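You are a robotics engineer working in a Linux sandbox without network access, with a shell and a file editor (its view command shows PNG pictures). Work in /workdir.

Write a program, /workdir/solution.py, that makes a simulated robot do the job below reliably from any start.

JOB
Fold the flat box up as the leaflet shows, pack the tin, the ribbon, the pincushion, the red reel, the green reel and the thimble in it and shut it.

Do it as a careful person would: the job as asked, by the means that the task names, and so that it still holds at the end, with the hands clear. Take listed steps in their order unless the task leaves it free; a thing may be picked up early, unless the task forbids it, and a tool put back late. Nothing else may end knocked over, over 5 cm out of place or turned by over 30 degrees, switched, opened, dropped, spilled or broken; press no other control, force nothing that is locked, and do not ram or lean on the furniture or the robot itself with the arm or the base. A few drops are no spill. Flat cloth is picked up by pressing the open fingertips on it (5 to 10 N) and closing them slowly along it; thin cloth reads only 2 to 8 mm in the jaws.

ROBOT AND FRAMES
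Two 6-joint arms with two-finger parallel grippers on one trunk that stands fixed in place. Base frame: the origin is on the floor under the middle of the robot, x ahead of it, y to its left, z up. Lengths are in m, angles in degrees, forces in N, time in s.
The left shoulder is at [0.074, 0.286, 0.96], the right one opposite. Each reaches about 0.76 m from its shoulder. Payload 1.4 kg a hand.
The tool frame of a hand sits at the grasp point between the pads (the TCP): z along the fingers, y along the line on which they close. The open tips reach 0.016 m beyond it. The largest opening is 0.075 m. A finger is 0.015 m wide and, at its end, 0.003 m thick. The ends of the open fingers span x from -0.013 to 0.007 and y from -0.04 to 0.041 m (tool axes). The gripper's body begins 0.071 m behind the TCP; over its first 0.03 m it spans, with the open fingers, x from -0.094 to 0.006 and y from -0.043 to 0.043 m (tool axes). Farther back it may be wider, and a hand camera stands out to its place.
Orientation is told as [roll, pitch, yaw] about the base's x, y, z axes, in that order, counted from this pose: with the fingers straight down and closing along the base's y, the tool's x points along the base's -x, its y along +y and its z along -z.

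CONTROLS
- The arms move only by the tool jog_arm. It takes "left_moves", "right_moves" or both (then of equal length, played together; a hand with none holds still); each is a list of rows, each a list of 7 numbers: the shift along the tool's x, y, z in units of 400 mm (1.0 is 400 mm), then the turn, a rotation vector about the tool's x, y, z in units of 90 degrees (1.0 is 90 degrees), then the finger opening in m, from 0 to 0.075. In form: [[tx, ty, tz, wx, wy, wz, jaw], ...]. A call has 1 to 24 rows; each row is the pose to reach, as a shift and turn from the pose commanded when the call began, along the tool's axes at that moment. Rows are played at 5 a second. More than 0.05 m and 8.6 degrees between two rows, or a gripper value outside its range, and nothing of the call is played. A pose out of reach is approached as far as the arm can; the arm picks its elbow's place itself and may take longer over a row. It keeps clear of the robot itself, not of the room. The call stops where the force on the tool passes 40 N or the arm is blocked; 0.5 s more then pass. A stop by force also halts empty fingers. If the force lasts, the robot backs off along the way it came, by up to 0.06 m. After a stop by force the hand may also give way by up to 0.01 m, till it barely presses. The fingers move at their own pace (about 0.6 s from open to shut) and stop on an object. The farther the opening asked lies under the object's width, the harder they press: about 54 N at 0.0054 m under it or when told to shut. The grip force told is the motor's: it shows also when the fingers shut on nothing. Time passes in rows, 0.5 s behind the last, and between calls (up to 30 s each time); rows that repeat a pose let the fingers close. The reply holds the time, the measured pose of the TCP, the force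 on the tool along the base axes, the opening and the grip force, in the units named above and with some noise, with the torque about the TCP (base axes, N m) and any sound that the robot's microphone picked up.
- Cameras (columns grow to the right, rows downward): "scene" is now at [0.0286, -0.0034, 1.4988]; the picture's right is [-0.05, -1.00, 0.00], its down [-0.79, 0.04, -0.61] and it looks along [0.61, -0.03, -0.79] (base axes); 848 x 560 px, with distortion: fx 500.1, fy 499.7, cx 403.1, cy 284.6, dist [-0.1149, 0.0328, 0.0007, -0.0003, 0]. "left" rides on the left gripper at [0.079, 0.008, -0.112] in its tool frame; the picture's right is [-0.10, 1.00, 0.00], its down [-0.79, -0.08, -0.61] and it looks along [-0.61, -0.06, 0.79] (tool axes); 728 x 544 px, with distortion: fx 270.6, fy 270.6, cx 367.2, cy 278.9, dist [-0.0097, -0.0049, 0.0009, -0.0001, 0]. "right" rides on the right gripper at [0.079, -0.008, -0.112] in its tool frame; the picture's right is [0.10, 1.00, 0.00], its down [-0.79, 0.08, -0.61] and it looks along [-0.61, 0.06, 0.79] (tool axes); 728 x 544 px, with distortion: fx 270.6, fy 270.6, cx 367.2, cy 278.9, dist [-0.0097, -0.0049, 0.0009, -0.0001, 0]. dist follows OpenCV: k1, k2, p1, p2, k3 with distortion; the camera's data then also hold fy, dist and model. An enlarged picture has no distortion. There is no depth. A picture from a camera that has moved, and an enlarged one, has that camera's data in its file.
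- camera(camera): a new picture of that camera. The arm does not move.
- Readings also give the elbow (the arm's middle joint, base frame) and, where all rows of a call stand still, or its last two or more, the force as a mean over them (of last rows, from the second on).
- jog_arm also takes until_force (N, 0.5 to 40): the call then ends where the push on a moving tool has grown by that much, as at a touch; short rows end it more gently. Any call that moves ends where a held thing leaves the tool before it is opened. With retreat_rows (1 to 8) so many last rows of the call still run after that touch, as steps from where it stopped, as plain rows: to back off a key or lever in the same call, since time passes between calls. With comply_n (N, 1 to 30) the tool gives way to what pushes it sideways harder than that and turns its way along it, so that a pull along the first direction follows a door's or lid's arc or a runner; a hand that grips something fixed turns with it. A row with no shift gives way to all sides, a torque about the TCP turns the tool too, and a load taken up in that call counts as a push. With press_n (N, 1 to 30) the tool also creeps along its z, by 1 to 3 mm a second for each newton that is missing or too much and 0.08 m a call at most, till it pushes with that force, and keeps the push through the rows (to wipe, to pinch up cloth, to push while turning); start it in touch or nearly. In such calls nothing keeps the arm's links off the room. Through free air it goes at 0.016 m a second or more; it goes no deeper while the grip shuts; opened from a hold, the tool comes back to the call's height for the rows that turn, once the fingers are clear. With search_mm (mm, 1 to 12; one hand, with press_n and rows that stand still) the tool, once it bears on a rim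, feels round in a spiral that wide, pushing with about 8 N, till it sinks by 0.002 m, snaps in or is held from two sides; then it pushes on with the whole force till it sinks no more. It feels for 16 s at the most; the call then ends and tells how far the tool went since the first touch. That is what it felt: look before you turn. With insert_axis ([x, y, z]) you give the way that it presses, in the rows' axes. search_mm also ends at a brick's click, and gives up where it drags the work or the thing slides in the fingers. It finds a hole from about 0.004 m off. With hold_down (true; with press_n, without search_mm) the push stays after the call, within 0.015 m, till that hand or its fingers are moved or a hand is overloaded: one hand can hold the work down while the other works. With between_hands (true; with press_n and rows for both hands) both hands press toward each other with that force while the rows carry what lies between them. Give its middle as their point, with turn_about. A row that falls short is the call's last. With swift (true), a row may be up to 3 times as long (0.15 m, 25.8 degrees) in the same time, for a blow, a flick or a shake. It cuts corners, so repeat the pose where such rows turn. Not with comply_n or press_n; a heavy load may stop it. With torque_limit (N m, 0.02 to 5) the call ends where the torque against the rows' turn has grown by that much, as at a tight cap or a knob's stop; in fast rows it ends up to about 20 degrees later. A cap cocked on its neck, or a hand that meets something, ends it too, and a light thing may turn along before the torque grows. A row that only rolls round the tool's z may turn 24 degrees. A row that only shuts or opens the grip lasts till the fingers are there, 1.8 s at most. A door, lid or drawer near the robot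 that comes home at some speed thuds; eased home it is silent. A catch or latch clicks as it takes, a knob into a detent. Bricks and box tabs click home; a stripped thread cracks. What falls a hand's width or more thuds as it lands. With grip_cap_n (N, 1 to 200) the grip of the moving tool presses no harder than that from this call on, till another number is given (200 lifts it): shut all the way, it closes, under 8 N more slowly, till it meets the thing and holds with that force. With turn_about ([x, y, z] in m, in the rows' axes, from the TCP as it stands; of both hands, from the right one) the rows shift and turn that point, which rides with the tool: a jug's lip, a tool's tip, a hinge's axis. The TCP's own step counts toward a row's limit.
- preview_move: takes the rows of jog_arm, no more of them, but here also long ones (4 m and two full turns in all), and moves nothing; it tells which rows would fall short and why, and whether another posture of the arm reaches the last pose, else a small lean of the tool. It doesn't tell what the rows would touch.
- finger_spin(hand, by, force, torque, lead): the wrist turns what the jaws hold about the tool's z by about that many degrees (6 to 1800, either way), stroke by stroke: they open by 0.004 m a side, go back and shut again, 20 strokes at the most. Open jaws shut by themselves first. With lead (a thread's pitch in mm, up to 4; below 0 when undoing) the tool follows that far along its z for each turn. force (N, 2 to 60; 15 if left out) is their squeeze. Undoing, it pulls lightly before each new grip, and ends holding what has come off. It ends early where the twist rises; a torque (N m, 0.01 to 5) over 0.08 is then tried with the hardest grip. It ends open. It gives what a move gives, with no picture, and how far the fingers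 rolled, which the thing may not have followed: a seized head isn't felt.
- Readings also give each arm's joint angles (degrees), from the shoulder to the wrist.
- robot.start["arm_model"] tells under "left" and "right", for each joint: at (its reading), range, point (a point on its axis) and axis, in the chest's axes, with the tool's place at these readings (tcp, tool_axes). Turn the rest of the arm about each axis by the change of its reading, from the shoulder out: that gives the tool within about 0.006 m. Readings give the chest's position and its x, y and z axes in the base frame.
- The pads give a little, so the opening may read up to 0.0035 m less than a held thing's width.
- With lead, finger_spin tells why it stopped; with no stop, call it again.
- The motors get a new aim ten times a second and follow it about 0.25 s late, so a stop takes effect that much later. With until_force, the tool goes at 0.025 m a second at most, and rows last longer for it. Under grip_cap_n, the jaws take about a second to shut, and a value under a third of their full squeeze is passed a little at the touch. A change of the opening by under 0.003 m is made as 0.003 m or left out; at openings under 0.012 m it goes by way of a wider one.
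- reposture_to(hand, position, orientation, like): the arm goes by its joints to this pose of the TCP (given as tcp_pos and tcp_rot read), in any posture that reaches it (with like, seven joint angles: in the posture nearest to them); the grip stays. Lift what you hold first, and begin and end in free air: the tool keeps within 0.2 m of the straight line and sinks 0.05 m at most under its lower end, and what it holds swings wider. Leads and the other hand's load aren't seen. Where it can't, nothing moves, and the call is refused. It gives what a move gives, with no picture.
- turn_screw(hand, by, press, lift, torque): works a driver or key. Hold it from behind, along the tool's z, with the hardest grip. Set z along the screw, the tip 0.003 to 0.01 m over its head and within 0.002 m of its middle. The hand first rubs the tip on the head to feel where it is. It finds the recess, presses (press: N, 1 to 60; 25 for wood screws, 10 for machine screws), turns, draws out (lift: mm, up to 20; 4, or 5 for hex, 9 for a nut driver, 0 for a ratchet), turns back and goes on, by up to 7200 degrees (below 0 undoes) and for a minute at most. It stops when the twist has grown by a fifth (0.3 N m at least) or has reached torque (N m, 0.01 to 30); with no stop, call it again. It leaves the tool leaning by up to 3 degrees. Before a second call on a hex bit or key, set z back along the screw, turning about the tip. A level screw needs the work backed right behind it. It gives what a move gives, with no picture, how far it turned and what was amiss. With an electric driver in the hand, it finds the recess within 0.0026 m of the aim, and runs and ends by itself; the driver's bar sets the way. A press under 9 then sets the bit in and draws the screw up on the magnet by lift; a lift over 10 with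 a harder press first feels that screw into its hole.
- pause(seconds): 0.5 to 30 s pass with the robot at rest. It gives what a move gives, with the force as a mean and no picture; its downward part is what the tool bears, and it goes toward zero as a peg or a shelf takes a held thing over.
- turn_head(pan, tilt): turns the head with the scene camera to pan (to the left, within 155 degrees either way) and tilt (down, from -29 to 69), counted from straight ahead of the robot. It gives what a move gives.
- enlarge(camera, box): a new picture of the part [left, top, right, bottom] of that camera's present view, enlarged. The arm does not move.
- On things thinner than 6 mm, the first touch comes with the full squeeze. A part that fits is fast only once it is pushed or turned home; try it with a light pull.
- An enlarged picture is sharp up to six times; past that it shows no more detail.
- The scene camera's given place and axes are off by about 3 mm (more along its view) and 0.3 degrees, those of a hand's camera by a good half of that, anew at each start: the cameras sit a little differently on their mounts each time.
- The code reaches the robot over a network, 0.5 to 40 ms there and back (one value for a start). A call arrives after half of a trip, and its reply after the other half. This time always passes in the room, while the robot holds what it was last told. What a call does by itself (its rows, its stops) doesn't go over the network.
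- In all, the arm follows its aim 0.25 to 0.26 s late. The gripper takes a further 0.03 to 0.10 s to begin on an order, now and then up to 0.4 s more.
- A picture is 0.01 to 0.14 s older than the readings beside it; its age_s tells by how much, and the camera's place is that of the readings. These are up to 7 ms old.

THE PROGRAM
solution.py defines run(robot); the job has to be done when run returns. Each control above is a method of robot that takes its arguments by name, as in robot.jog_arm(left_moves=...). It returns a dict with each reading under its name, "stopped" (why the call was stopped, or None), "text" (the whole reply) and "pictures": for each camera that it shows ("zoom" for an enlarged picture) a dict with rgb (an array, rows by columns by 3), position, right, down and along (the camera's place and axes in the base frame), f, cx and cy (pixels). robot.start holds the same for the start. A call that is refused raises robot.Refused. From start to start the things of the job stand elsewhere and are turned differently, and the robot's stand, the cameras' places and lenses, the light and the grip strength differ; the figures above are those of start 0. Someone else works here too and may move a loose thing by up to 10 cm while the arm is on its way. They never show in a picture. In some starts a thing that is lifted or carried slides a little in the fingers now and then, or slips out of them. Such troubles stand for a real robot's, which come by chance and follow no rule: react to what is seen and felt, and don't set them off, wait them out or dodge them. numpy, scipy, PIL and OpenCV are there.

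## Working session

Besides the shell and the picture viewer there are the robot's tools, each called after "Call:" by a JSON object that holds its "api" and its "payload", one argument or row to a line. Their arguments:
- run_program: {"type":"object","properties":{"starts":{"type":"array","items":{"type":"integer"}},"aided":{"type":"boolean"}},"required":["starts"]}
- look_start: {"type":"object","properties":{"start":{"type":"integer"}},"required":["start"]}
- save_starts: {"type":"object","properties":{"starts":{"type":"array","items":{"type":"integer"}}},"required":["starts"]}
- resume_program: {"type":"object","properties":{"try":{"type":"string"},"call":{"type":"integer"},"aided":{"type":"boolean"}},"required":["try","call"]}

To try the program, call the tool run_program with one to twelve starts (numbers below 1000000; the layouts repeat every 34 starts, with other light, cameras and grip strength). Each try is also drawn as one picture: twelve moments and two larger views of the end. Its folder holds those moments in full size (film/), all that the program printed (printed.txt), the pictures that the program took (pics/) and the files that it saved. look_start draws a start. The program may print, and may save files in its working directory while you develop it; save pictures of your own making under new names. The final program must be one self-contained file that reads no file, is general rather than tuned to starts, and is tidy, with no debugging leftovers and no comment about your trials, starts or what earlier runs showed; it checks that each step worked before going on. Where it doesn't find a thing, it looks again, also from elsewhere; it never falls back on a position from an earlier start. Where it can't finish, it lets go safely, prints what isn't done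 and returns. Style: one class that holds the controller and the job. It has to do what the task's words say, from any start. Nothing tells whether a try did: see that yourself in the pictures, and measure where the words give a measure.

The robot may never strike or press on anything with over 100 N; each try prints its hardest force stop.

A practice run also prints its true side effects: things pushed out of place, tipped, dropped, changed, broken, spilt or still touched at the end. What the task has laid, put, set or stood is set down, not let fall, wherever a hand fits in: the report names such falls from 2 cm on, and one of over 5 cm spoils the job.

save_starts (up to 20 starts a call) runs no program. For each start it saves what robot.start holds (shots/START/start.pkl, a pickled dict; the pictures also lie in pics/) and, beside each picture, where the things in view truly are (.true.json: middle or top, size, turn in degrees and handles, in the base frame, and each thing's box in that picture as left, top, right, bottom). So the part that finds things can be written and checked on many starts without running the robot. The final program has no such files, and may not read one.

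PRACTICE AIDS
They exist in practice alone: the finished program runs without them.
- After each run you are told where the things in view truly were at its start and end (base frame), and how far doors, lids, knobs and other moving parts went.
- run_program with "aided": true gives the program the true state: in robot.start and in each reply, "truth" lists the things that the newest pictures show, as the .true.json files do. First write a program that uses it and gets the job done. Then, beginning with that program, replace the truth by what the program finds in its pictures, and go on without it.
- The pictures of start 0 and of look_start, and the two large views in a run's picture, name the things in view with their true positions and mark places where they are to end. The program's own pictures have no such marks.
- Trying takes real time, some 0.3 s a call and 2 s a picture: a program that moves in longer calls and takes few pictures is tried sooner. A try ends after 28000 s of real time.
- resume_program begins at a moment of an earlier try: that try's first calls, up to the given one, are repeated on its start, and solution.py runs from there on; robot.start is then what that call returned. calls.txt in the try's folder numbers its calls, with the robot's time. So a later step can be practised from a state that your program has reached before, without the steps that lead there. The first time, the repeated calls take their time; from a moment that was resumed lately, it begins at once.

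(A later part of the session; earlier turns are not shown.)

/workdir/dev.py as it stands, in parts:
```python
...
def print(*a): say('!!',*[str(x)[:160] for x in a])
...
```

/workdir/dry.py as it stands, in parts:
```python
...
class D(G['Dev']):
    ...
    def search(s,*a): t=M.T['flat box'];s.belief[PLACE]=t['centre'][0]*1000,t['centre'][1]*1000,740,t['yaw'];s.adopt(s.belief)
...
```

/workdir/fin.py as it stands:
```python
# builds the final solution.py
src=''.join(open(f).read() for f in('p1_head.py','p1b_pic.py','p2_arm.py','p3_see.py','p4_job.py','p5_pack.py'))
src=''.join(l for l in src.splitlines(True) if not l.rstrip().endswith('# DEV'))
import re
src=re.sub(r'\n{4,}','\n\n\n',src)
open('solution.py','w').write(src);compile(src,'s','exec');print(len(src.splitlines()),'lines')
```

Call:
{"api": "run_program", "payload": {
  "starts": [209,220,136,253,255,257,258,260,261,263],
  "aided": true
}}

```text
start 209: the program ran to its end; ended at 1484 s after 1427 calls; force stops 0; side effects: none; picture: runs/090_start209/film.png
truly, at the start (base frame, m): flat box middle [0.407, 0.174, 0.741], turned -27.0 degrees; tin middle [0.518, -0.027, 0.75], turned 178.0 degrees; flat box inside top [0.408, 0.176, 0.743], turned -27.0 degrees; ribbon middle [0.457, -0.161, 0.75], turned -120.0 degrees; pincushion middle [0.581, -0.177, 0.754], turned -148.0 degrees; red reel middle [0.406, -0.065, 0.755], turned -112.0 degrees; green reel middle [0.248, -0.098, 0.755], turned 84.0 degrees; thimble middle [0.252, -0.012, 0.751], turned 19.0 degrees; flat box left front ear middle [0.264, 0.144, 0.741], turned to -0.0 degrees (shut 90.0, open 0.0); flat box wall top middle [0.35, 0.065, 0.741], turned to -0.0 degrees (shut 90.0, open 0.0); flat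 box inner wall middle [0.337, 0.039, 0.741], turned to -0.0 degrees (shut 90.0, open 0.0); flat box front wall middle [0.364, 0.091, 0.741], turned to -0.0 degrees (shut 90.0, open 0.0); flat box left side middle [0.307, 0.226, 0.741], turned to -0.0 degrees (shut 90.0, open 0.0); flat box right front ear middle [0.465, 0.04, 0.741], turned to -0.0 degrees (shut 90.0, open 0.0); flat box left back ear middle [0.349, 0.308, 0.741], turned to 0.0 degrees (shut 90.0, open 0.0); flat box back wall middle [0.45, 0.257, 0.741], turned to -0.0 degrees (shut 90.0, open 0.0)
truly, at the end (base frame, m): flat box middle [0.397, 0.096, 0.741], turned -2.0 degrees; flat box inside top [0.397, 0.098, 0.743], turned -2.0 degrees; flat box back wall middle [0.399, 0.164, 0.768], turned to 87.8 degrees (shut 90.0, open 0.0); flat box left lid wing middle [0.317, 0.104, 0.771], turned to 95.2 degrees (shut 90.0, open 0.0); flat box left side middle [0.31, 0.1, 0.768], turned to 89.8 degrees (shut 90.0, open 0.0); flat box lid middle [0.397, 0.103, 0.791], turned to 95.2 degrees (shut 90.0, open 0.0)
truly, parts that move: flat box left front ear turns from 90 (shut) to 0 (open) degrees: -0 at the start, -28.5 to 155.4 on the way, 89.6 at the end; flat box wall top turns from 90 (shut) to 0 (open) degrees: -0 at the start, -0.1 to 97.1 on the way, 86.2 at the end; flat box inner wall turns from 90 (shut) to 0 (open) degrees: -0 at the start, -0 to 105.7 on the way, 93 at the end; flat box front wall turns from 90 (shut) to 0 (open) degrees: -0 at the start, -4.3 to 90.5 on the way, 89.5 at the end; flat box left side turns from 90 (shut) to 0 (open) degrees: -0 at the start, -0 to 147.1 on the way, 89.8 at the end; flat box right front ear turns from 90 (shut) to 0 (open) degrees: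 -0 at the start, -17.8 to 155.7 on the way, 89.6 at the end; flat box left back ear turns from 90 (shut) to 0 (open) degrees: 0 at the start, -28.4 to 158 on the way, 89.6 at the end; flat box back wall turns from 90 (shut) to 0 (open) degrees: -0 at the start, -0.8 to 90.5 on the way, 87.8 at the end
end done mr1 tin1 | 1 troubles, 1427 calls 2061 s

start 220: the program ran to its end; ended at 1670 s after 1611 calls; force stops 0; side effects: none; picture: runs/090_start220/film.png
truly, at the start (base frame, m): flat box middle [0.52, 0.267, 0.741], turned 23.0 degrees; tin middle [0.32, 0.039, 0.75], turned -87.0 degrees; flat box inside top [0.519, 0.269, 0.743], turned 23.0 degrees; ribbon middle [0.524, 0.001, 0.75], turned -76.0 degrees; pincushion middle [0.665, 0.013, 0.754], turned 123.0 degrees; red reel middle [0.627, -0.067, 0.755], turned 120.0 degrees; green reel middle [0.39, -0.037, 0.755], turned 41.0 degrees; thimble middle [0.466, 0.028, 0.751], turned 118.0 degrees; flat box left side middle [0.416, 0.224, 0.741], turned to -0.0 degrees (shut 90.0, open 0.0); flat box left back ear middle [0.38, 0.309, 0.741], turned to 0.0 degrees (shut 90.0, open 0.0); flat box left front ear middle [0.452, 0.138, 0.741], turned to -0.0 degrees (shut 90.0, open 0.0); flat box left lid wing middle [0.355, 0.398, 0.741], turned to 0.0 degrees (shut 90.0, open 0.0); flat box back wall middle [0.484, 0.353, 0.741], turned to -0.0 degrees (shut 90.0, open 0.0); flat box front wall middle [0.556, 0.181, 0.741], turned to -0.0 degrees (shut 90.0, open 0.0); flat box wall top middle [0.568, 0.154, 0.741], turned to -0.0 degrees (shut 90.0, open 0.0); flat box lid middle [0.45, 0.435, 0.741], turned to -0.0 degrees (shut 90.0, open 0.0)
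truly, at the end (base frame, m): flat box middle [0.392, 0.103, 0.741], turned -1.0 degrees; flat box inside top [0.392, 0.104, 0.743], turned -1.0 degrees; flat box back wall middle [0.393, 0.17, 0.768], turned to 87.8 degrees (shut 90.0, open 0.0); flat box left lid wing middle [0.312, 0.109, 0.772], turned to 96.0 degrees (shut 90.0, open 0.0); flat box lid middle [0.392, 0.11, 0.792], turned to 94.8 degrees (shut 90.0, open 0.0); flat box left side middle [0.306, 0.104, 0.768], turned to 89.7 degrees (shut 90.0, open 0.0)
truly, parts that move: flat box left side turns from 90 (shut) to 0 (open) degrees: -0 at the start, -0 to 153.1 on the way, 89.7 at the end; flat box left back ear turns from 90 (shut) to 0 (open) degrees: 0 at the start, -52.6 to 158 on the way, 89.7 at the end; flat box left front ear turns from 90 (shut) to 0 (open) degrees: -0 at the start, -52.7 to 155.4 on the way, 89.6 at the end; flat box left lid wing turns from 90 (shut) to 0 (open) degrees: 0 at the start, 0 to 164.4 on the way, 96 at the end; flat box back wall turns from 90 (shut) to 0 (open) degrees: -0 at the start, -0.9 to 90.5 on the way, 87.8 at the end; flat box front wall turns from 90 (shut) to 0 (open) degrees: -0 at the start, -5.2 to 90.5 on the way, 89.5 at the end; flat box wall top turns from 90 (shut) to 0 (open) degrees: -0 at the start, -0.1 to 97.6 on the way, 85.2 at the end; flat box lid turns from 90 (shut) to 0 (open) degrees: -0 at the start, -0.9 to 94.8 on the way, 94.8 at the end
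end done mr1 mr2 mr3 fla2 pin1 pin2 | 1 troubles, 1611 calls 2209 s

start 136: the program ran to its end; ended at 1504 s after 1448 calls; force stops 0; side effects: none; picture: runs/090_start136/film.png
truly, at the start (base frame, m): flat box middle [0.498, 0.106, 0.741], turned 1.0 degrees; tin middle [0.68, -0.237, 0.75], turned -122.0 degrees; flat box inside top [0.498, 0.108, 0.743], turned 1.0 degrees; ribbon middle [0.442, -0.177, 0.75], turned -116.0 degrees; pincushion middle [0.463, -0.255, 0.754], turned -79.0 degrees; red reel middle [0.591, -0.191, 0.755], turned -8.0 degrees; green reel middle [0.787, -0.256, 0.755], turned 93.0 degrees; thimble middle [0.59, -0.258, 0.751], turned 76.0 degrees; flat box left front ear middle [0.386, 0.012, 0.741], turned to -0.0 degrees (shut 90.0, open 0.0); flat box left side middle [0.385, 0.105, 0.741], turned to -0.0 degrees (shut 90.0, open 0.0); flat box left back ear middle [0.384, 0.197, 0.741], turned to 0.0 degrees (shut 90.0, open 0.0); flat box front wall middle [0.499, 0.013, 0.741], turned to -0.0 degrees (shut 90.0, open 0.0); flat box wall top middle [0.5, -0.017, 0.741], turned to -0.0 degrees (shut 90.0, open 0.0); flat box inner wall middle [0.5, -0.046, 0.741], turned to -0.0 degrees (shut 90.0, open 0.0); flat box back wall middle [0.497, 0.2, 0.741], turned to -0.0 degrees (shut 90.0, open 0.0); flat box left lid wing middle [0.394, 0.289, 0.741], turned to 0.0 degrees (shut 90.0, open 0.0)
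truly, at the end (base frame, m): flat box middle [0.434, 0.053, 0.741], turned -1.0 degrees; flat box wall top middle [0.433, -0.011, 0.795], turned to 86.4 degrees (shut 90.0, open 0.0); flat box front wall middle [0.433, -0.014, 0.768], turned to 89.5 degrees (shut 90.0, open 0.0); flat box inner wall middle [0.433, -0.007, 0.769], turned to 92.8 degrees (shut 90.0, open 0.0); flat box back wall middle [0.434, 0.12, 0.768], turned to 87.8 degrees (shut 90.0, open 0.0); flat box lid flap middle [0.433, -0.002, 0.766], turned to 84.5 degrees (shut 90.0, open 0.0)
truly, parts that move: flat box left front ear turns from 90 (shut) to 0 (open) degrees: -0 at the start, -27.5 to 155.9 on the way, 89.6 at the end; flat box left side turns from 90 (shut) to 0 (open) degrees: -0 at the start, -0 to 146.2 on the way, 89.8 at the end; flat box left back ear turns from 90 (shut) to 0 (open) degrees: 0 at the start, -27.5 to 158.6 on the way, 89.6 at the end; flat box front wall turns from 90 (shut) to 0 (open) degrees: -0 at the start, -2.2 to 90.5 on the way, 89.5 at the end; flat box wall top turns from 90 (shut) to 0 (open) degrees: -0 at the start, -0.1 to 98 on the way, 86.4 at the end; flat box inner wall turns from 90 (shut) to 0 (open) degrees: -0 at the start, -0 to 107.1 on the way, 92.8 at the end; flat box back wall turns from 90 (shut) to 0 (open) degrees: -0 at the start, -0.7 to 90.5 on the way, 87.8 at the end; flat box left lid wing turns from 90 (shut) to 0 (open) degrees: 0 at the start, 0 to 161.7 on the way, 95 at the end
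end done fs2 ?top ?top ?top gr1 ?top | 0 troubles, 1448 calls 2000 s

start 253: the program ran to its end; ended at 1415 s after 1345 calls; force stops 0; side effects: none; picture: runs/090_start253/film.png
truly, at the start (base frame, m): flat box middle [0.41, 0.162, 0.741], turned 17.0 degrees; tin middle [0.518, -0.154, 0.75], turned -128.0 degrees; flat box inside top [0.409, 0.163, 0.743], turned 17.0 degrees; ribbon middle [0.695, -0.011, 0.75], turned 114.0 degrees; pincushion middle [0.496, -0.076, 0.754], turned 88.0 degrees; red reel middle [0.392, -0.116, 0.755], turned -73.0 degrees; green reel middle [0.59, 0.017, 0.755], turned -95.0 degrees; thimble middle [0.413, -0.196, 0.751], turned 78.0 degrees; flat box left side middle [0.301, 0.129, 0.741], turned to -0.0 degrees (shut 90.0, open 0.0); flat box left front ear middle [0.328, 0.04, 0.741], turned to -0.0 degrees (shut 90.0, open 0.0); flat box front wall middle [0.437, 0.072, 0.741], turned to -0.0 degrees (shut 90.0, open 0.0); flat box left back ear middle [0.275, 0.218, 0.741], turned to 0.0 degrees (shut 90.0, open 0.0); flat box wall top middle [0.445, 0.044, 0.741], turned to -0.0 degrees (shut 90.0, open 0.0); flat box inner wall middle [0.454, 0.015, 0.741], turned to -0.0 degrees (shut 90.0, open 0.0); flat box back wall middle [0.383, 0.251, 0.741], turned to -0.0 degrees (shut 90.0, open 0.0); flat box right side middle [0.518, 0.194, 0.741], turned to -0.0 degrees (shut 90.0, open 0.0)
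truly, at the end (base frame, m): flat box middle [0.397, 0.104, 0.741], turned -2.0 degrees; flat box inside top [0.397, 0.105, 0.743], turned -2.0 degrees; flat box back wall middle [0.399, 0.171, 0.768], turned to 87.8 degrees (shut 90.0, open 0.0); flat box left lid wing middle [0.317, 0.111, 0.772], turned to 95.4 degrees (shut 90.0, open 0.0); flat box left side middle [0.31, 0.107, 0.768], turned to 89.8 degrees (shut 90.0, open 0.0); flat box lid middle [0.397, 0.111, 0.791], turned to 95.0 degrees (shut 90.0, open 0.0)
truly, parts that move: flat box left side turns from 90 (shut) to 0 (open) degrees: -0 at the start, -0 to 147.5 on the way, 89.8 at the end; flat box left front ear turns from 90 (shut) to 0 (open) degrees: -0 at the start, -30.8 to 155.2 on the way, 89.6 at the end; flat box front wall turns from 90 (shut) to 0 (open) degrees: -0 at the start, -4.4 to 90.5 on the way, 89.5 at the end; flat box left back ear turns from 90 (shut) to 0 (open) degrees: 0 at the start, -30.7 to 158 on the way, 89.7 at the end; flat box wall top turns from 90 (shut) to 0 (open) degrees: -0 at the start, -0.1 to 98.4 on the way, 86.4 at the end; flat box inner wall turns from 90 (shut) to 0 (open) degrees: -0 at the start, -0 to 107.5 on the way, 92.8 at the end; flat box back wall turns from 90 (shut) to 0 (open) degrees: -0 at the start, -0.7 to 90.5 on the way, 87.8 at the end; flat box right side turns from 90 (shut) to 0 (open) degrees: -0 at the start, -0 to 144.4 on the way, 89 at the end
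end done rib1 | 0 troubles, 1345 calls 1927 s

start 255: the program ran to its end; ended at 1469 s after 1399 calls; force stops 0; side effects: none; picture: runs/090_start255/film.png
truly, at the start (base frame, m): flat box middle [0.357, 0.23, 0.741], turned 51.0 degrees; tin middle [0.412, -0.062, 0.75], turned -99.0 degrees; flat box inside top [0.356, 0.231, 0.743], turned 51.0 degrees; ribbon middle [0.517, -0.16, 0.75], turned 39.0 degrees; pincushion middle [0.294, 0.023, 0.754], turned -50.0 degrees; red reel middle [0.644, -0.047, 0.755], turned 180.0 degrees; green reel middle [0.422, -0.133, 0.755], turned 152.0 degrees; thimble middle [0.6, 0.003, 0.751], turned 60.0 degrees; flat box left side middle [0.286, 0.142, 0.741], turned to 0.0 degrees (shut 90.0, open 0.0); flat box left front ear middle [0.359, 0.084, 0.741], turned to -0.0 degrees (shut 90.0, open 0.0); flat box left back ear middle [0.214, 0.2, 0.741], turned to 0.0 degrees (shut 90.0, open 0.0); flat box front wall middle [0.43, 0.172, 0.741], turned to -0.0 degrees (shut 90.0, open 0.0); flat box back wall middle [0.284, 0.289, 0.741], turned to -0.0 degrees (shut 90.0, open 0.0); flat box wall top middle [0.453, 0.153, 0.741], turned to -0.0 degrees (shut 90.0, open 0.0); flat box inner wall middle [0.476, 0.135, 0.741], turned to -0.0 degrees (shut 90.0, open 0.0); flat box left lid wing middle [0.15, 0.266, 0.741], turned to 0.0 degrees (shut 90.0, open 0.0)
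truly, at the end (base frame, m): flat box middle [0.399, 0.1, 0.741], turned 0.0 degrees; flat box back wall middle [0.399, 0.167, 0.768], turned to 87.9 degrees (shut 90.0, open 0.0); flat box left lid wing middle [0.32, 0.105, 0.772], turned to 97.0 degrees (shut 90.0, open 0.0); flat box lid middle [0.399, 0.107, 0.791], turned to 95.2 degrees (shut 90.0, open 0.0); flat box left side middle [0.313, 0.1, 0.768], turned to 89.8 degrees (shut 90.0, open 0.0)
truly, parts that move: flat box left side turns from 90 (shut) to 0 (open) degrees: 0 at the start, 0 to 148.7 on the way, 89.8 at the end; flat box left front ear turns from 90 (shut) to 0 (open) degrees: -0 at the start, -35 to 155.6 on the way, 89.6 at the end; flat box left back ear turns from 90 (shut) to 0 (open) degrees: 0 at the start, -34.9 to 158.2 on the way, 89.7 at the end; flat box front wall turns from 90 (shut) to 0 (open) degrees: -0 at the start, -3.3 to 90.6 on the way, 89.5 at the end; flat box back wall turns from 90 (shut) to 0 (open) degrees: -0 at the start, -0.7 to 90.5 on the way, 87.9 at the end; flat box wall top turns from 90 (shut) to 0 (open) degrees: -0 at the start, -0.1 to 98.3 on the way, 87.8 at the end; flat box inner wall turns from 90 (shut) to 0 (open) degrees: -0 at the start, -0 to 105.7 on the way, 91.4 at the end; flat box left lid wing turns from 90 (shut) to 0 (open) degrees: 0 at the start, 0 to 165.9 on the way, 97 at the end
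end done rr1 rr2 rr3 ?top | 1 troubles, 1399 calls 1994 s

start 257: the program ran to its end; ended at 1417 s after 1320 calls; force stops 0; side effects: none; picture: runs/090_start257/film.png
truly, at the start (base frame, m): flat box middle [0.356, 0.097, 0.741], turned -3.0 degrees; tin middle [0.455, -0.147, 0.75], turned -59.0 degrees; flat box inside top [0.356, 0.099, 0.743], turned -3.0 degrees; ribbon middle [0.536, -0.123, 0.75], turned -149.0 degrees; pincushion middle [0.611, -0.041, 0.754], turned -13.0 degrees; red reel middle [0.578, -0.215, 0.755], turned -128.0 degrees; green reel middle [0.695, -0.074, 0.755], turned -25.0 degrees; thimble middle [0.322, -0.168, 0.751], turned -140.0 degrees; flat box left side middle [0.243, 0.103, 0.741], turned to -0.0 degrees (shut 90.0, open 0.0); flat box left front ear middle [0.238, 0.011, 0.741], turned to -0.0 degrees (shut 90.0, open 0.0); flat box front wall middle [0.351, 0.004, 0.741], turned to -0.0 degrees (shut 90.0, open 0.0); flat box wall top middle [0.349, -0.026, 0.741], turned to -0.0 degrees (shut 90.0, open 0.0); flat box left back ear middle [0.249, 0.196, 0.741], turned to 0.0 degrees (shut 90.0, open 0.0); flat box inner wall middle [0.347, -0.055, 0.741], turned to -0.0 degrees (shut 90.0, open 0.0); flat box back wall middle [0.361, 0.19, 0.741], turned to -0.0 degrees (shut 90.0, open 0.0); flat box right side middle [0.469, 0.091, 0.741], turned to -0.0 degrees (shut 90.0, open 0.0)
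truly, at the end (base frame, m): flat box middle [0.39, 0.096, 0.741], turned -2.0 degrees; flat box inside top [0.39, 0.097, 0.743], turned -2.0 degrees; flat box back wall middle [0.392, 0.163, 0.768], turned to 87.8 degrees (shut 90.0, open 0.0); flat box left lid wing middle [0.31, 0.103, 0.772], turned to 96.4 degrees (shut 90.0, open 0.0); flat box lid middle [0.39, 0.103, 0.791], turned to 95.2 degrees (shut 90.0, open 0.0); flat box left side middle [0.304, 0.098, 0.768], turned to 89.8 degrees (shut 90.0, open 0.0)
truly, parts that move: flat box left side turns from 90 (shut) to 0 (open) degrees: -0 at the start, -0 to 148.4 on the way, 89.8 at the end; flat box left front ear turns from 90 (shut) to 0 (open) degrees: -0 at the start, -34.4 to 155.3 on the way, 89.6 at the end; flat box front wall turns from 90 (shut) to 0 (open) degrees: -0 at the start, -5 to 90.5 on the way, 89.5 at the end; flat box wall top turns from 90 (shut) to 0 (open) degrees: -0 at the start, -0 to 96.8 on the way, 86.9 at the end; flat box left back ear turns from 90 (shut) to 0 (open) degrees: 0 at the start, -34.4 to 158 on the way, 89.7 at the end; flat box inner wall turns from 90 (shut) to 0 (open) degrees: -0 at the start, -0 to 107 on the way, 92.3 at the end; flat box back wall turns from 90 (shut) to 0 (open) degrees: -0 at the start, -0.7 to 90.5 on the way, 87.8 at the end; flat box right side turns from 90 (shut) to 0 (open) degrees: -0 at the start, -0 to 145.3 on the way, 89.8 at the end
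end done gr1 gr2 ?top | 1 troubles, 1320 calls 1932 s

start 258: the program ran to its end; ended at 1534 s after 1506 calls; force stops 0; side effects: none; picture: runs/090_start258/film.png
truly, at the start (base frame, m): flat box middle [0.473, 0.163, 0.741], turned -15.0 degrees; tin middle [0.65, -0.071, 0.75], turned 44.0 degrees; flat box inside top [0.474, 0.165, 0.743], turned -15.0 degrees; ribbon middle [0.472, -0.183, 0.75], turned 167.0 degrees; pincushion middle [0.529, -0.071, 0.754], turned -89.0 degrees; red reel middle [0.399, -0.045, 0.755], turned 118.0 degrees; green reel middle [0.35, -0.148, 0.755], turned -77.0 degrees; thimble middle [0.625, -0.204, 0.751], turned 120.0 degrees; flat box left front ear middle [0.34, 0.103, 0.741], turned to -0.0 degrees (shut 90.0, open 0.0); flat box left side middle [0.364, 0.192, 0.741], turned to -0.0 degrees (shut 90.0, open 0.0); flat box front wall middle [0.449, 0.073, 0.741], turned to -0.0 degrees (shut 90.0, open 0.0); flat box wall top middle [0.442, 0.044, 0.741], turned to -0.0 degrees (shut 90.0, open 0.0); flat box inner wall middle [0.434, 0.015, 0.741], turned to -0.0 degrees (shut 90.0, open 0.0); flat box left back ear middle [0.388, 0.281, 0.741], turned to 0.0 degrees (shut 90.0, open 0.0); flat box back wall middle [0.497, 0.253, 0.741], turned to -0.0 degrees (shut 90.0, open 0.0); flat box right front ear middle [0.559, 0.044, 0.741], turned to -0.0 degrees (shut 90.0, open 0.0)
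truly, at the end (base frame, m): flat box middle [0.394, 0.093, 0.741], turned 0.0 degrees; flat box inside top [0.394, 0.095, 0.743], turned 0.0 degrees; flat box back wall middle [0.394, 0.161, 0.768], turned to 87.8 degrees (shut 90.0, open 0.0); flat box left lid wing middle [0.314, 0.098, 0.771], turned to 95.2 degrees (shut 90.0, open 0.0); flat box lid middle [0.394, 0.1, 0.791], turned to 95.2 degrees (shut 90.0, open 0.0); flat box left side middle [0.308, 0.093, 0.768], turned to 89.8 degrees (shut 90.0, open 0.0)
truly, parts that move: flat box left front ear turns from 90 (shut) to 0 (open) degrees: -0 at the start, -28.4 to 155.7 on the way, 89.6 at the end; flat box left side turns from 90 (shut) to 0 (open) degrees: -0 at the start, -0 to 147 on the way, 89.8 at the end; flat box front wall turns from 90 (shut) to 0 (open) degrees: -0 at the start, -4.6 to 90.5 on the way, 89.5 at the end; flat box wall top turns from 90 (shut) to 0 (open) degrees: -0 at the start, -0.1 to 97.5 on the way, 85.3 at the end; flat box inner wall turns from 90 (shut) to 0 (open) degrees: -0 at the start, -0 to 108 on the way, 93.9 at the end; flat box left back ear turns from 90 (shut) to 0 (open) degrees: 0 at the start, -28.4 to 158.1 on the way, 89.7 at the end; flat box back wall turns from 90 (shut) to 0 (open) degrees: -0 at the start, -0.7 to 90.5 on the way, 87.8 at the end; flat box right front ear turns from 90 (shut) to 0 (open) degrees: -0 at the start, -25.6 to 155.1 on the way, 89.6 at the end
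end done tin1 tin2 tin3 | 2 troubles, 1506 calls 2023 s

start 260: the program ran to its end; ended at 1594 s after 1576 calls; force stops 0; side effects: none; picture: runs/090_start260/film.png
truly, at the start (base frame, m): flat box middle [0.425, 0.263, 0.741], turned -138.0 degrees; tin middle [0.357, -0.126, 0.75], turned -91.0 degrees; flat box inside top [0.426, 0.262, 0.743], turned -138.0 degrees; ribbon middle [0.525, -0.098, 0.75], turned -90.0 degrees; pincushion middle [0.685, -0.03, 0.754], turned -147.0 degrees; red reel middle [0.556, -0.167, 0.755], turned -163.0 degrees; green reel middle [0.457, -0.133, 0.755], turned -94.0 degrees; thimble middle [0.48, -0.178, 0.751], turned -78.0 degrees; flat box right back ear middle [0.404, 0.118, 0.741], turned to 0.0 degrees (shut 90.0, open 0.0); flat box right side middle [0.341, 0.187, 0.741], turned to -0.0 degrees (shut 90.0, open 0.0); flat box right lid wing middle [0.474, 0.058, 0.741], turned to 0.0 degrees (shut 90.0, open 0.0); flat box right front ear middle [0.279, 0.255, 0.741], turned to -0.0 degrees (shut 90.0, open 0.0); flat box back wall middle [0.488, 0.194, 0.741], turned to -0.0 degrees (shut 90.0, open 0.0); flat box lid middle [0.547, 0.129, 0.741], turned to -0.0 degrees (shut 90.0, open 0.0); flat box front wall middle [0.362, 0.332, 0.741], turned to -0.0 degrees (shut 90.0, open 0.0); flat box wall top middle [0.342, 0.354, 0.741], turned to -0.0 degrees (shut 90.0, open 0.0)
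truly, at the end (base frame, m): flat box middle [0.389, 0.096, 0.741], turned -1.0 degrees; flat box inside top [0.389, 0.097, 0.743], turned -1.0 degrees; flat box back wall middle [0.39, 0.163, 0.768], turned to 87.8 degrees (shut 90.0, open 0.0); flat box left lid wing middle [0.309, 0.101, 0.771], turned to 94.6 degrees (shut 90.0, open 0.0); flat box lid middle [0.389, 0.103, 0.791], turned to 95.2 degrees (shut 90.0, open 0.0); flat box left side middle [0.303, 0.096, 0.768], turned to 89.8 degrees (shut 90.0, open 0.0)
truly, parts that move: flat box right back ear turns from 90 (shut) to 0 (open) degrees: 0 at the start, -22.9 to 158.4 on the way, 89.6 at the end; flat box right side turns from 90 (shut) to 0 (open) degrees: -0 at the start, -0 to 144.6 on the way, 88.9 at the end; flat box right lid wing turns from 90 (shut) to 0 (open) degrees: 0 at the start, 0 to 166.6 on the way, 97.7 at the end; flat box right front ear turns from 90 (shut) to 0 (open) degrees: -0 at the start, -22.9 to 155.5 on the way, 89.6 at the end; flat box back wall turns from 90 (shut) to 0 (open) degrees: -0 at the start, -0.8 to 90.5 on the way, 87.8 at the end; flat box lid turns from 90 (shut) to 0 (open) degrees: -0 at the start, -1 to 95.3 on the way, 95.2 at the end; flat box front wall turns from 90 (shut) to 0 (open) degrees: -0 at the start, -6.6 to 90.5 on the way, 89.5 at the end; flat box wall top turns from 90 (shut) to 0 (open) degrees: -0 at the start, -0.1 to 98.1 on the way, 84.5 at the end
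end done box2 box3 pin1 | 0 troubles, 1576 calls 2167 s

start 261: the program ran to its end; ended at 1464 s after 1390 calls; force stops 0; side effects: none; picture: runs/090_start261/film.png
truly, at the start (base frame, m): flat box middle [0.327, 0.009, 0.741], turned 0.0 degrees; tin middle [0.502, -0.138, 0.75], turned -140.0 degrees; flat box inside top [0.327, 0.011, 0.743], turned 0.0 degrees; ribbon middle [0.55, -0.039, 0.75], turned 22.0 degrees; pincushion middle [0.372, -0.242, 0.754], turned 131.0 degrees; red reel middle [0.628, -0.206, 0.755], turned -160.0 degrees; green reel middle [0.591, -0.139, 0.755], turned 74.0 degrees; thimble middle [0.438, -0.13, 0.751], turned -73.0 degrees; flat box left side middle [0.214, 0.009, 0.741], turned to -0.0 degrees (shut 90.0, open 0.0); flat box back wall middle [0.326, 0.103, 0.741], turned to -0.0 degrees (shut 90.0, open 0.0); flat box left back ear middle [0.213, 0.101, 0.741], turned to 0.0 degrees (shut 90.0, open 0.0); flat box front wall middle [0.327, -0.084, 0.741], turned to -0.0 degrees (shut 90.0, open 0.0); flat box left front ear middle [0.214, -0.084, 0.741], turned to -0.0 degrees (shut 90.0, open 0.0); flat box wall top middle [0.327, -0.114, 0.741], turned to -0.0 degrees (shut 90.0, open 0.0); flat box inner wall middle [0.328, -0.143, 0.741], turned to -0.0 degrees (shut 90.0, open 0.0); flat box right side middle [0.44, 0.01, 0.741], turned to -0.0 degrees (shut 90.0, open 0.0)
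truly, at the end (base frame, m): flat box middle [0.392, 0.094, 0.741], turned -2.0 degrees; flat box inside top [0.392, 0.095, 0.743], turned -2.0 degrees; flat box back wall middle [0.394, 0.161, 0.768], turned to 87.8 degrees (shut 90.0, open 0.0); taped thread box middle [0.01, 0.796, 0.917], turned 0.0 degrees; taped thread box middle [0.01, 0.796, 0.954], turned 2.0 degrees; flat box left lid wing middle [0.312, 0.101, 0.771], turned to 95.9 degrees (shut 90.0, open 0.0); flat box lid middle [0.392, 0.101, 0.791], turned to 95.2 degrees (shut 90.0, open 0.0); flat box left side middle [0.305, 0.096, 0.768], turned to 89.8 degrees (shut 90.0, open 0.0)
truly, parts that move: flat box left side turns from 90 (shut) to 0 (open) degrees: -0 at the start, -0 to 148.2 on the way, 89.8 at the end; flat box back wall turns from 90 (shut) to 0 (open) degrees: -0 at the start, -0.9 to 90.5 on the way, 87.8 at the end; flat box left back ear turns from 90 (shut) to 0 (open) degrees: 0 at the start, -34 to 158.6 on the way, 89.7 at the end; flat box front wall turns from 90 (shut) to 0 (open) degrees: -0 at the start, -2.6 to 90.5 on the way, 89.5 at the end; flat box left front ear turns from 90 (shut) to 0 (open) degrees: -0 at the start, -34.1 to 155.8 on the way, 89.6 at the end; flat box wall top turns from 90 (shut) to 0 (open) degrees: -0 at the start, -0.1 to 97 on the way, 85.1 at the end; flat box inner wall turns from 90 (shut) to 0 (open) degrees: -0 at the start, -0 to 108.3 on the way, 94.1 at the end; flat box right side turns from 90 (shut) to 0 (open) degrees: -0 at the start, -0 to 139.9 on the way, 89.8 at the end
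end done fs2 ?top | 0 troubles, 1390 calls 1984 s

start 263: the program ran to its end; ended at 1494 s after 1450 calls; force stops 0; side effects: none; picture: runs/090_start263/film.png
truly, at the start (base frame, m): flat box middle [0.48, 0.193, 0.741], turned 21.0 degrees; tin middle [0.698, -0.14, 0.75], turned 137.0 degrees; flat box inside top [0.48, 0.194, 0.743], turned 21.0 degrees; ribbon middle [0.515, -0.143, 0.75], turned 99.0 degrees; pincushion middle [0.334, -0.14, 0.754], turned 70.0 degrees; red reel middle [0.456, -0.069, 0.755], turned -169.0 degrees; green reel middle [0.428, -0.014, 0.755], turned -73.0 degrees; thimble middle [0.592, -0.044, 0.751], turned -58.0 degrees; flat box left side middle [0.374, 0.153, 0.741], turned to -0.0 degrees (shut 90.0, open 0.0); flat box left front ear middle [0.407, 0.066, 0.741], turned to -0.0 degrees (shut 90.0, open 0.0); flat box left back ear middle [0.342, 0.24, 0.741], turned to 0.0 degrees (shut 90.0, open 0.0); flat box left lid wing middle [0.32, 0.329, 0.741], turned to 0.0 degrees (shut 90.0, open 0.0); flat box front wall middle [0.513, 0.105, 0.741], turned to -0.0 degrees (shut 90.0, open 0.0); flat box wall top middle [0.524, 0.077, 0.741], turned to -0.0 degrees (shut 90.0, open 0.0); flat box back wall middle [0.448, 0.28, 0.741], turned to -0.0 degrees (shut 90.0, open 0.0); flat box inner wall middle [0.534, 0.05, 0.741], turned to -0.0 degrees (shut 90.0, open 0.0)
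truly, at the end (base frame, m): flat box middle [0.39, 0.1, 0.741], turned 0.0 degrees; flat box inside top [0.39, 0.102, 0.743], turned 0.0 degrees; flat box back wall middle [0.39, 0.167, 0.768], turned to 87.8 degrees (shut 90.0, open 0.0); flat box left lid wing middle [0.31, 0.105, 0.772], turned to 95.7 degrees (shut 90.0, open 0.0); flat box lid middle [0.39, 0.107, 0.791], turned to 94.9 degrees (shut 90.0, open 0.0); flat box left side middle [0.304, 0.1, 0.768], turned to 89.8 degrees (shut 90.0, open 0.0)
truly, parts that move: flat box left side turns from 90 (shut) to 0 (open) degrees: -0 at the start, -0 to 146.8 on the way, 89.8 at the end; flat box left front ear turns from 90 (shut) to 0 (open) degrees: -0 at the start, -27.9 to 155.7 on the way, 89.6 at the end; flat box left back ear turns from 90 (shut) to 0 (open) degrees: 0 at the start, -27.9 to 158.3 on the way, 89.6 at the end; flat box left lid wing turns from 90 (shut) to 0 (open) degrees: 0 at the start, 0 to 164 on the way, 95.7 at the end; flat box front wall turns from 90 (shut) to 0 (open) degrees: -0 at the start, -4.6 to 90.5 on the way, 89.5 at the end; flat box wall top turns from 90 (shut) to 0 (open) degrees: -0 at the start, -0.1 to 96.9 on the way, 85.1 at the end; flat box back wall turns from 90 (shut) to 0 (open) degrees: -0 at the start, -1 to 90.5 on the way, 87.8 at the end; flat box inner wall turns from 90 (shut) to 0 (open) degrees: -0 at the start, -0 to 108.3 on the way, 94.1 at the end
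end done tin1 thi1 | 1 troubles, 1450 calls 1990 s
```

```bash
cd /workdir && mkdir -p bak/r90 && cp p*.py bak/r90/ && for f in runs/090_*/dev.txt; do echo -n "${f:14:3} "; grep -E "^ +[0-9]+ (half|bent|in|loaded|let go|pressed) r" $f | python3 -c "
import sys,re
for l in sys.stdin:
    g=lambda k:int((re.search(k+r'=(\d+)',l) or [0,0])[1])
    print(l.split()[1],g('lid')+g('bac'),'f%d'%g('fla'),end=' | ')
print()"; done; grep -h "^!!" runs/090_*/dev.txt | cut -c1-140
```

```text
136 half 144 f0 | bent 152 f118 | in 160 f118 | loaded 162 f118 | let 172 f93 | pressed 183 f84 | 
209 half 143 f0 | bent 153 f118 | in 162 f113 | loaded 166 f111 | let 169 f94 | pressed 183 f84 | 
220 half 144 f0 | bent 157 f112 | in 165 f108 | loaded 169 f108 | let 172 f92 | pressed 183 f85 | 
253 half 143 f0 | bent 153 f112 | in 164 f109 | loaded 165 f109 | let 172 f93 | pressed 183 f85 | 
255 half 144 f0 | bent 155 f116 | in 167 f107 | loaded 166 f107 | let 172 f92 | pressed 183 f85 | 
257 half 145 f0 | bent 152 f114 | in 162 f110 | loaded 165 f110 | let 170 f94 | pressed 183 f85 | 
258 half 144 f0 | bent 153 f118 | in 162 f116 | loaded 163 f115 | let 171 f93 | pressed 183 f85 | 
260 half 143 f0 | bent 155 f116 | in 163 f112 | loaded 164 f111 | let 171 f93 | pressed 183 f84 | 
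261 half 143 f0 | bent 152 f118 | in 161 f114 | loaded 166 f113 | let 171 f93 | pressed 183 f84 | 
263 half 144 f0 | bent 157 f117 | in 166 f110 | loaded 166 f109 | let 174 f92 | pressed 183 f85 | 
!! packing the tin: stopped in row 9 (right hand): the held thing left the tool; the commanded pose is now the measured one
!! packing the pincushion: the fingers hold 41 mm instead of the pincushion
!! packing the red reel: the red reel has been moved
!! packing the green reel: the fingers hold 0 mm instead of the green reel
!! packing the tin: the fingers hold 38 mm instead of the tin
!! packing the tin: the fingers hold 0 mm instead of the tin
!! packing the thimble: the thimble has been moved
```

```bash
cd /workdir && python3 fin.py && wc solution.py && awk 'length>120' solution.py | head && grep -n -i "DEV\|truth\|exp\b\|open(" solution.py | head -20; mkdir -p bak/r91 && cp solution.py p*.py bak/r91/ && diff bak/r87/solution.py solution.py; python3 -m pyflakes solution.py 2>&1 | head
```

```text
1801 lines
 1801 11853 97687 solution.py
306:    contrast = smooth[..., 0] - np.exp(table[0] + 0.42) * smooth[..., 2]
796:        strength = (contrast[:, 4:-8] - contrast[:, 8:-4]) * np.exp(-0.5 * (steps[6:-6] / span) ** 2 * (span > 5))
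1458a1459
>         self.settle(LEFT, 2.5)     # the flap sticks to the finger, so the lid has to be low enough when they meet
1468a1470
>         self.move(LEFT, on_lid(168, 4, 3)[:3] + (3,), rest=0)
python3.13: No module named pyflakes
```

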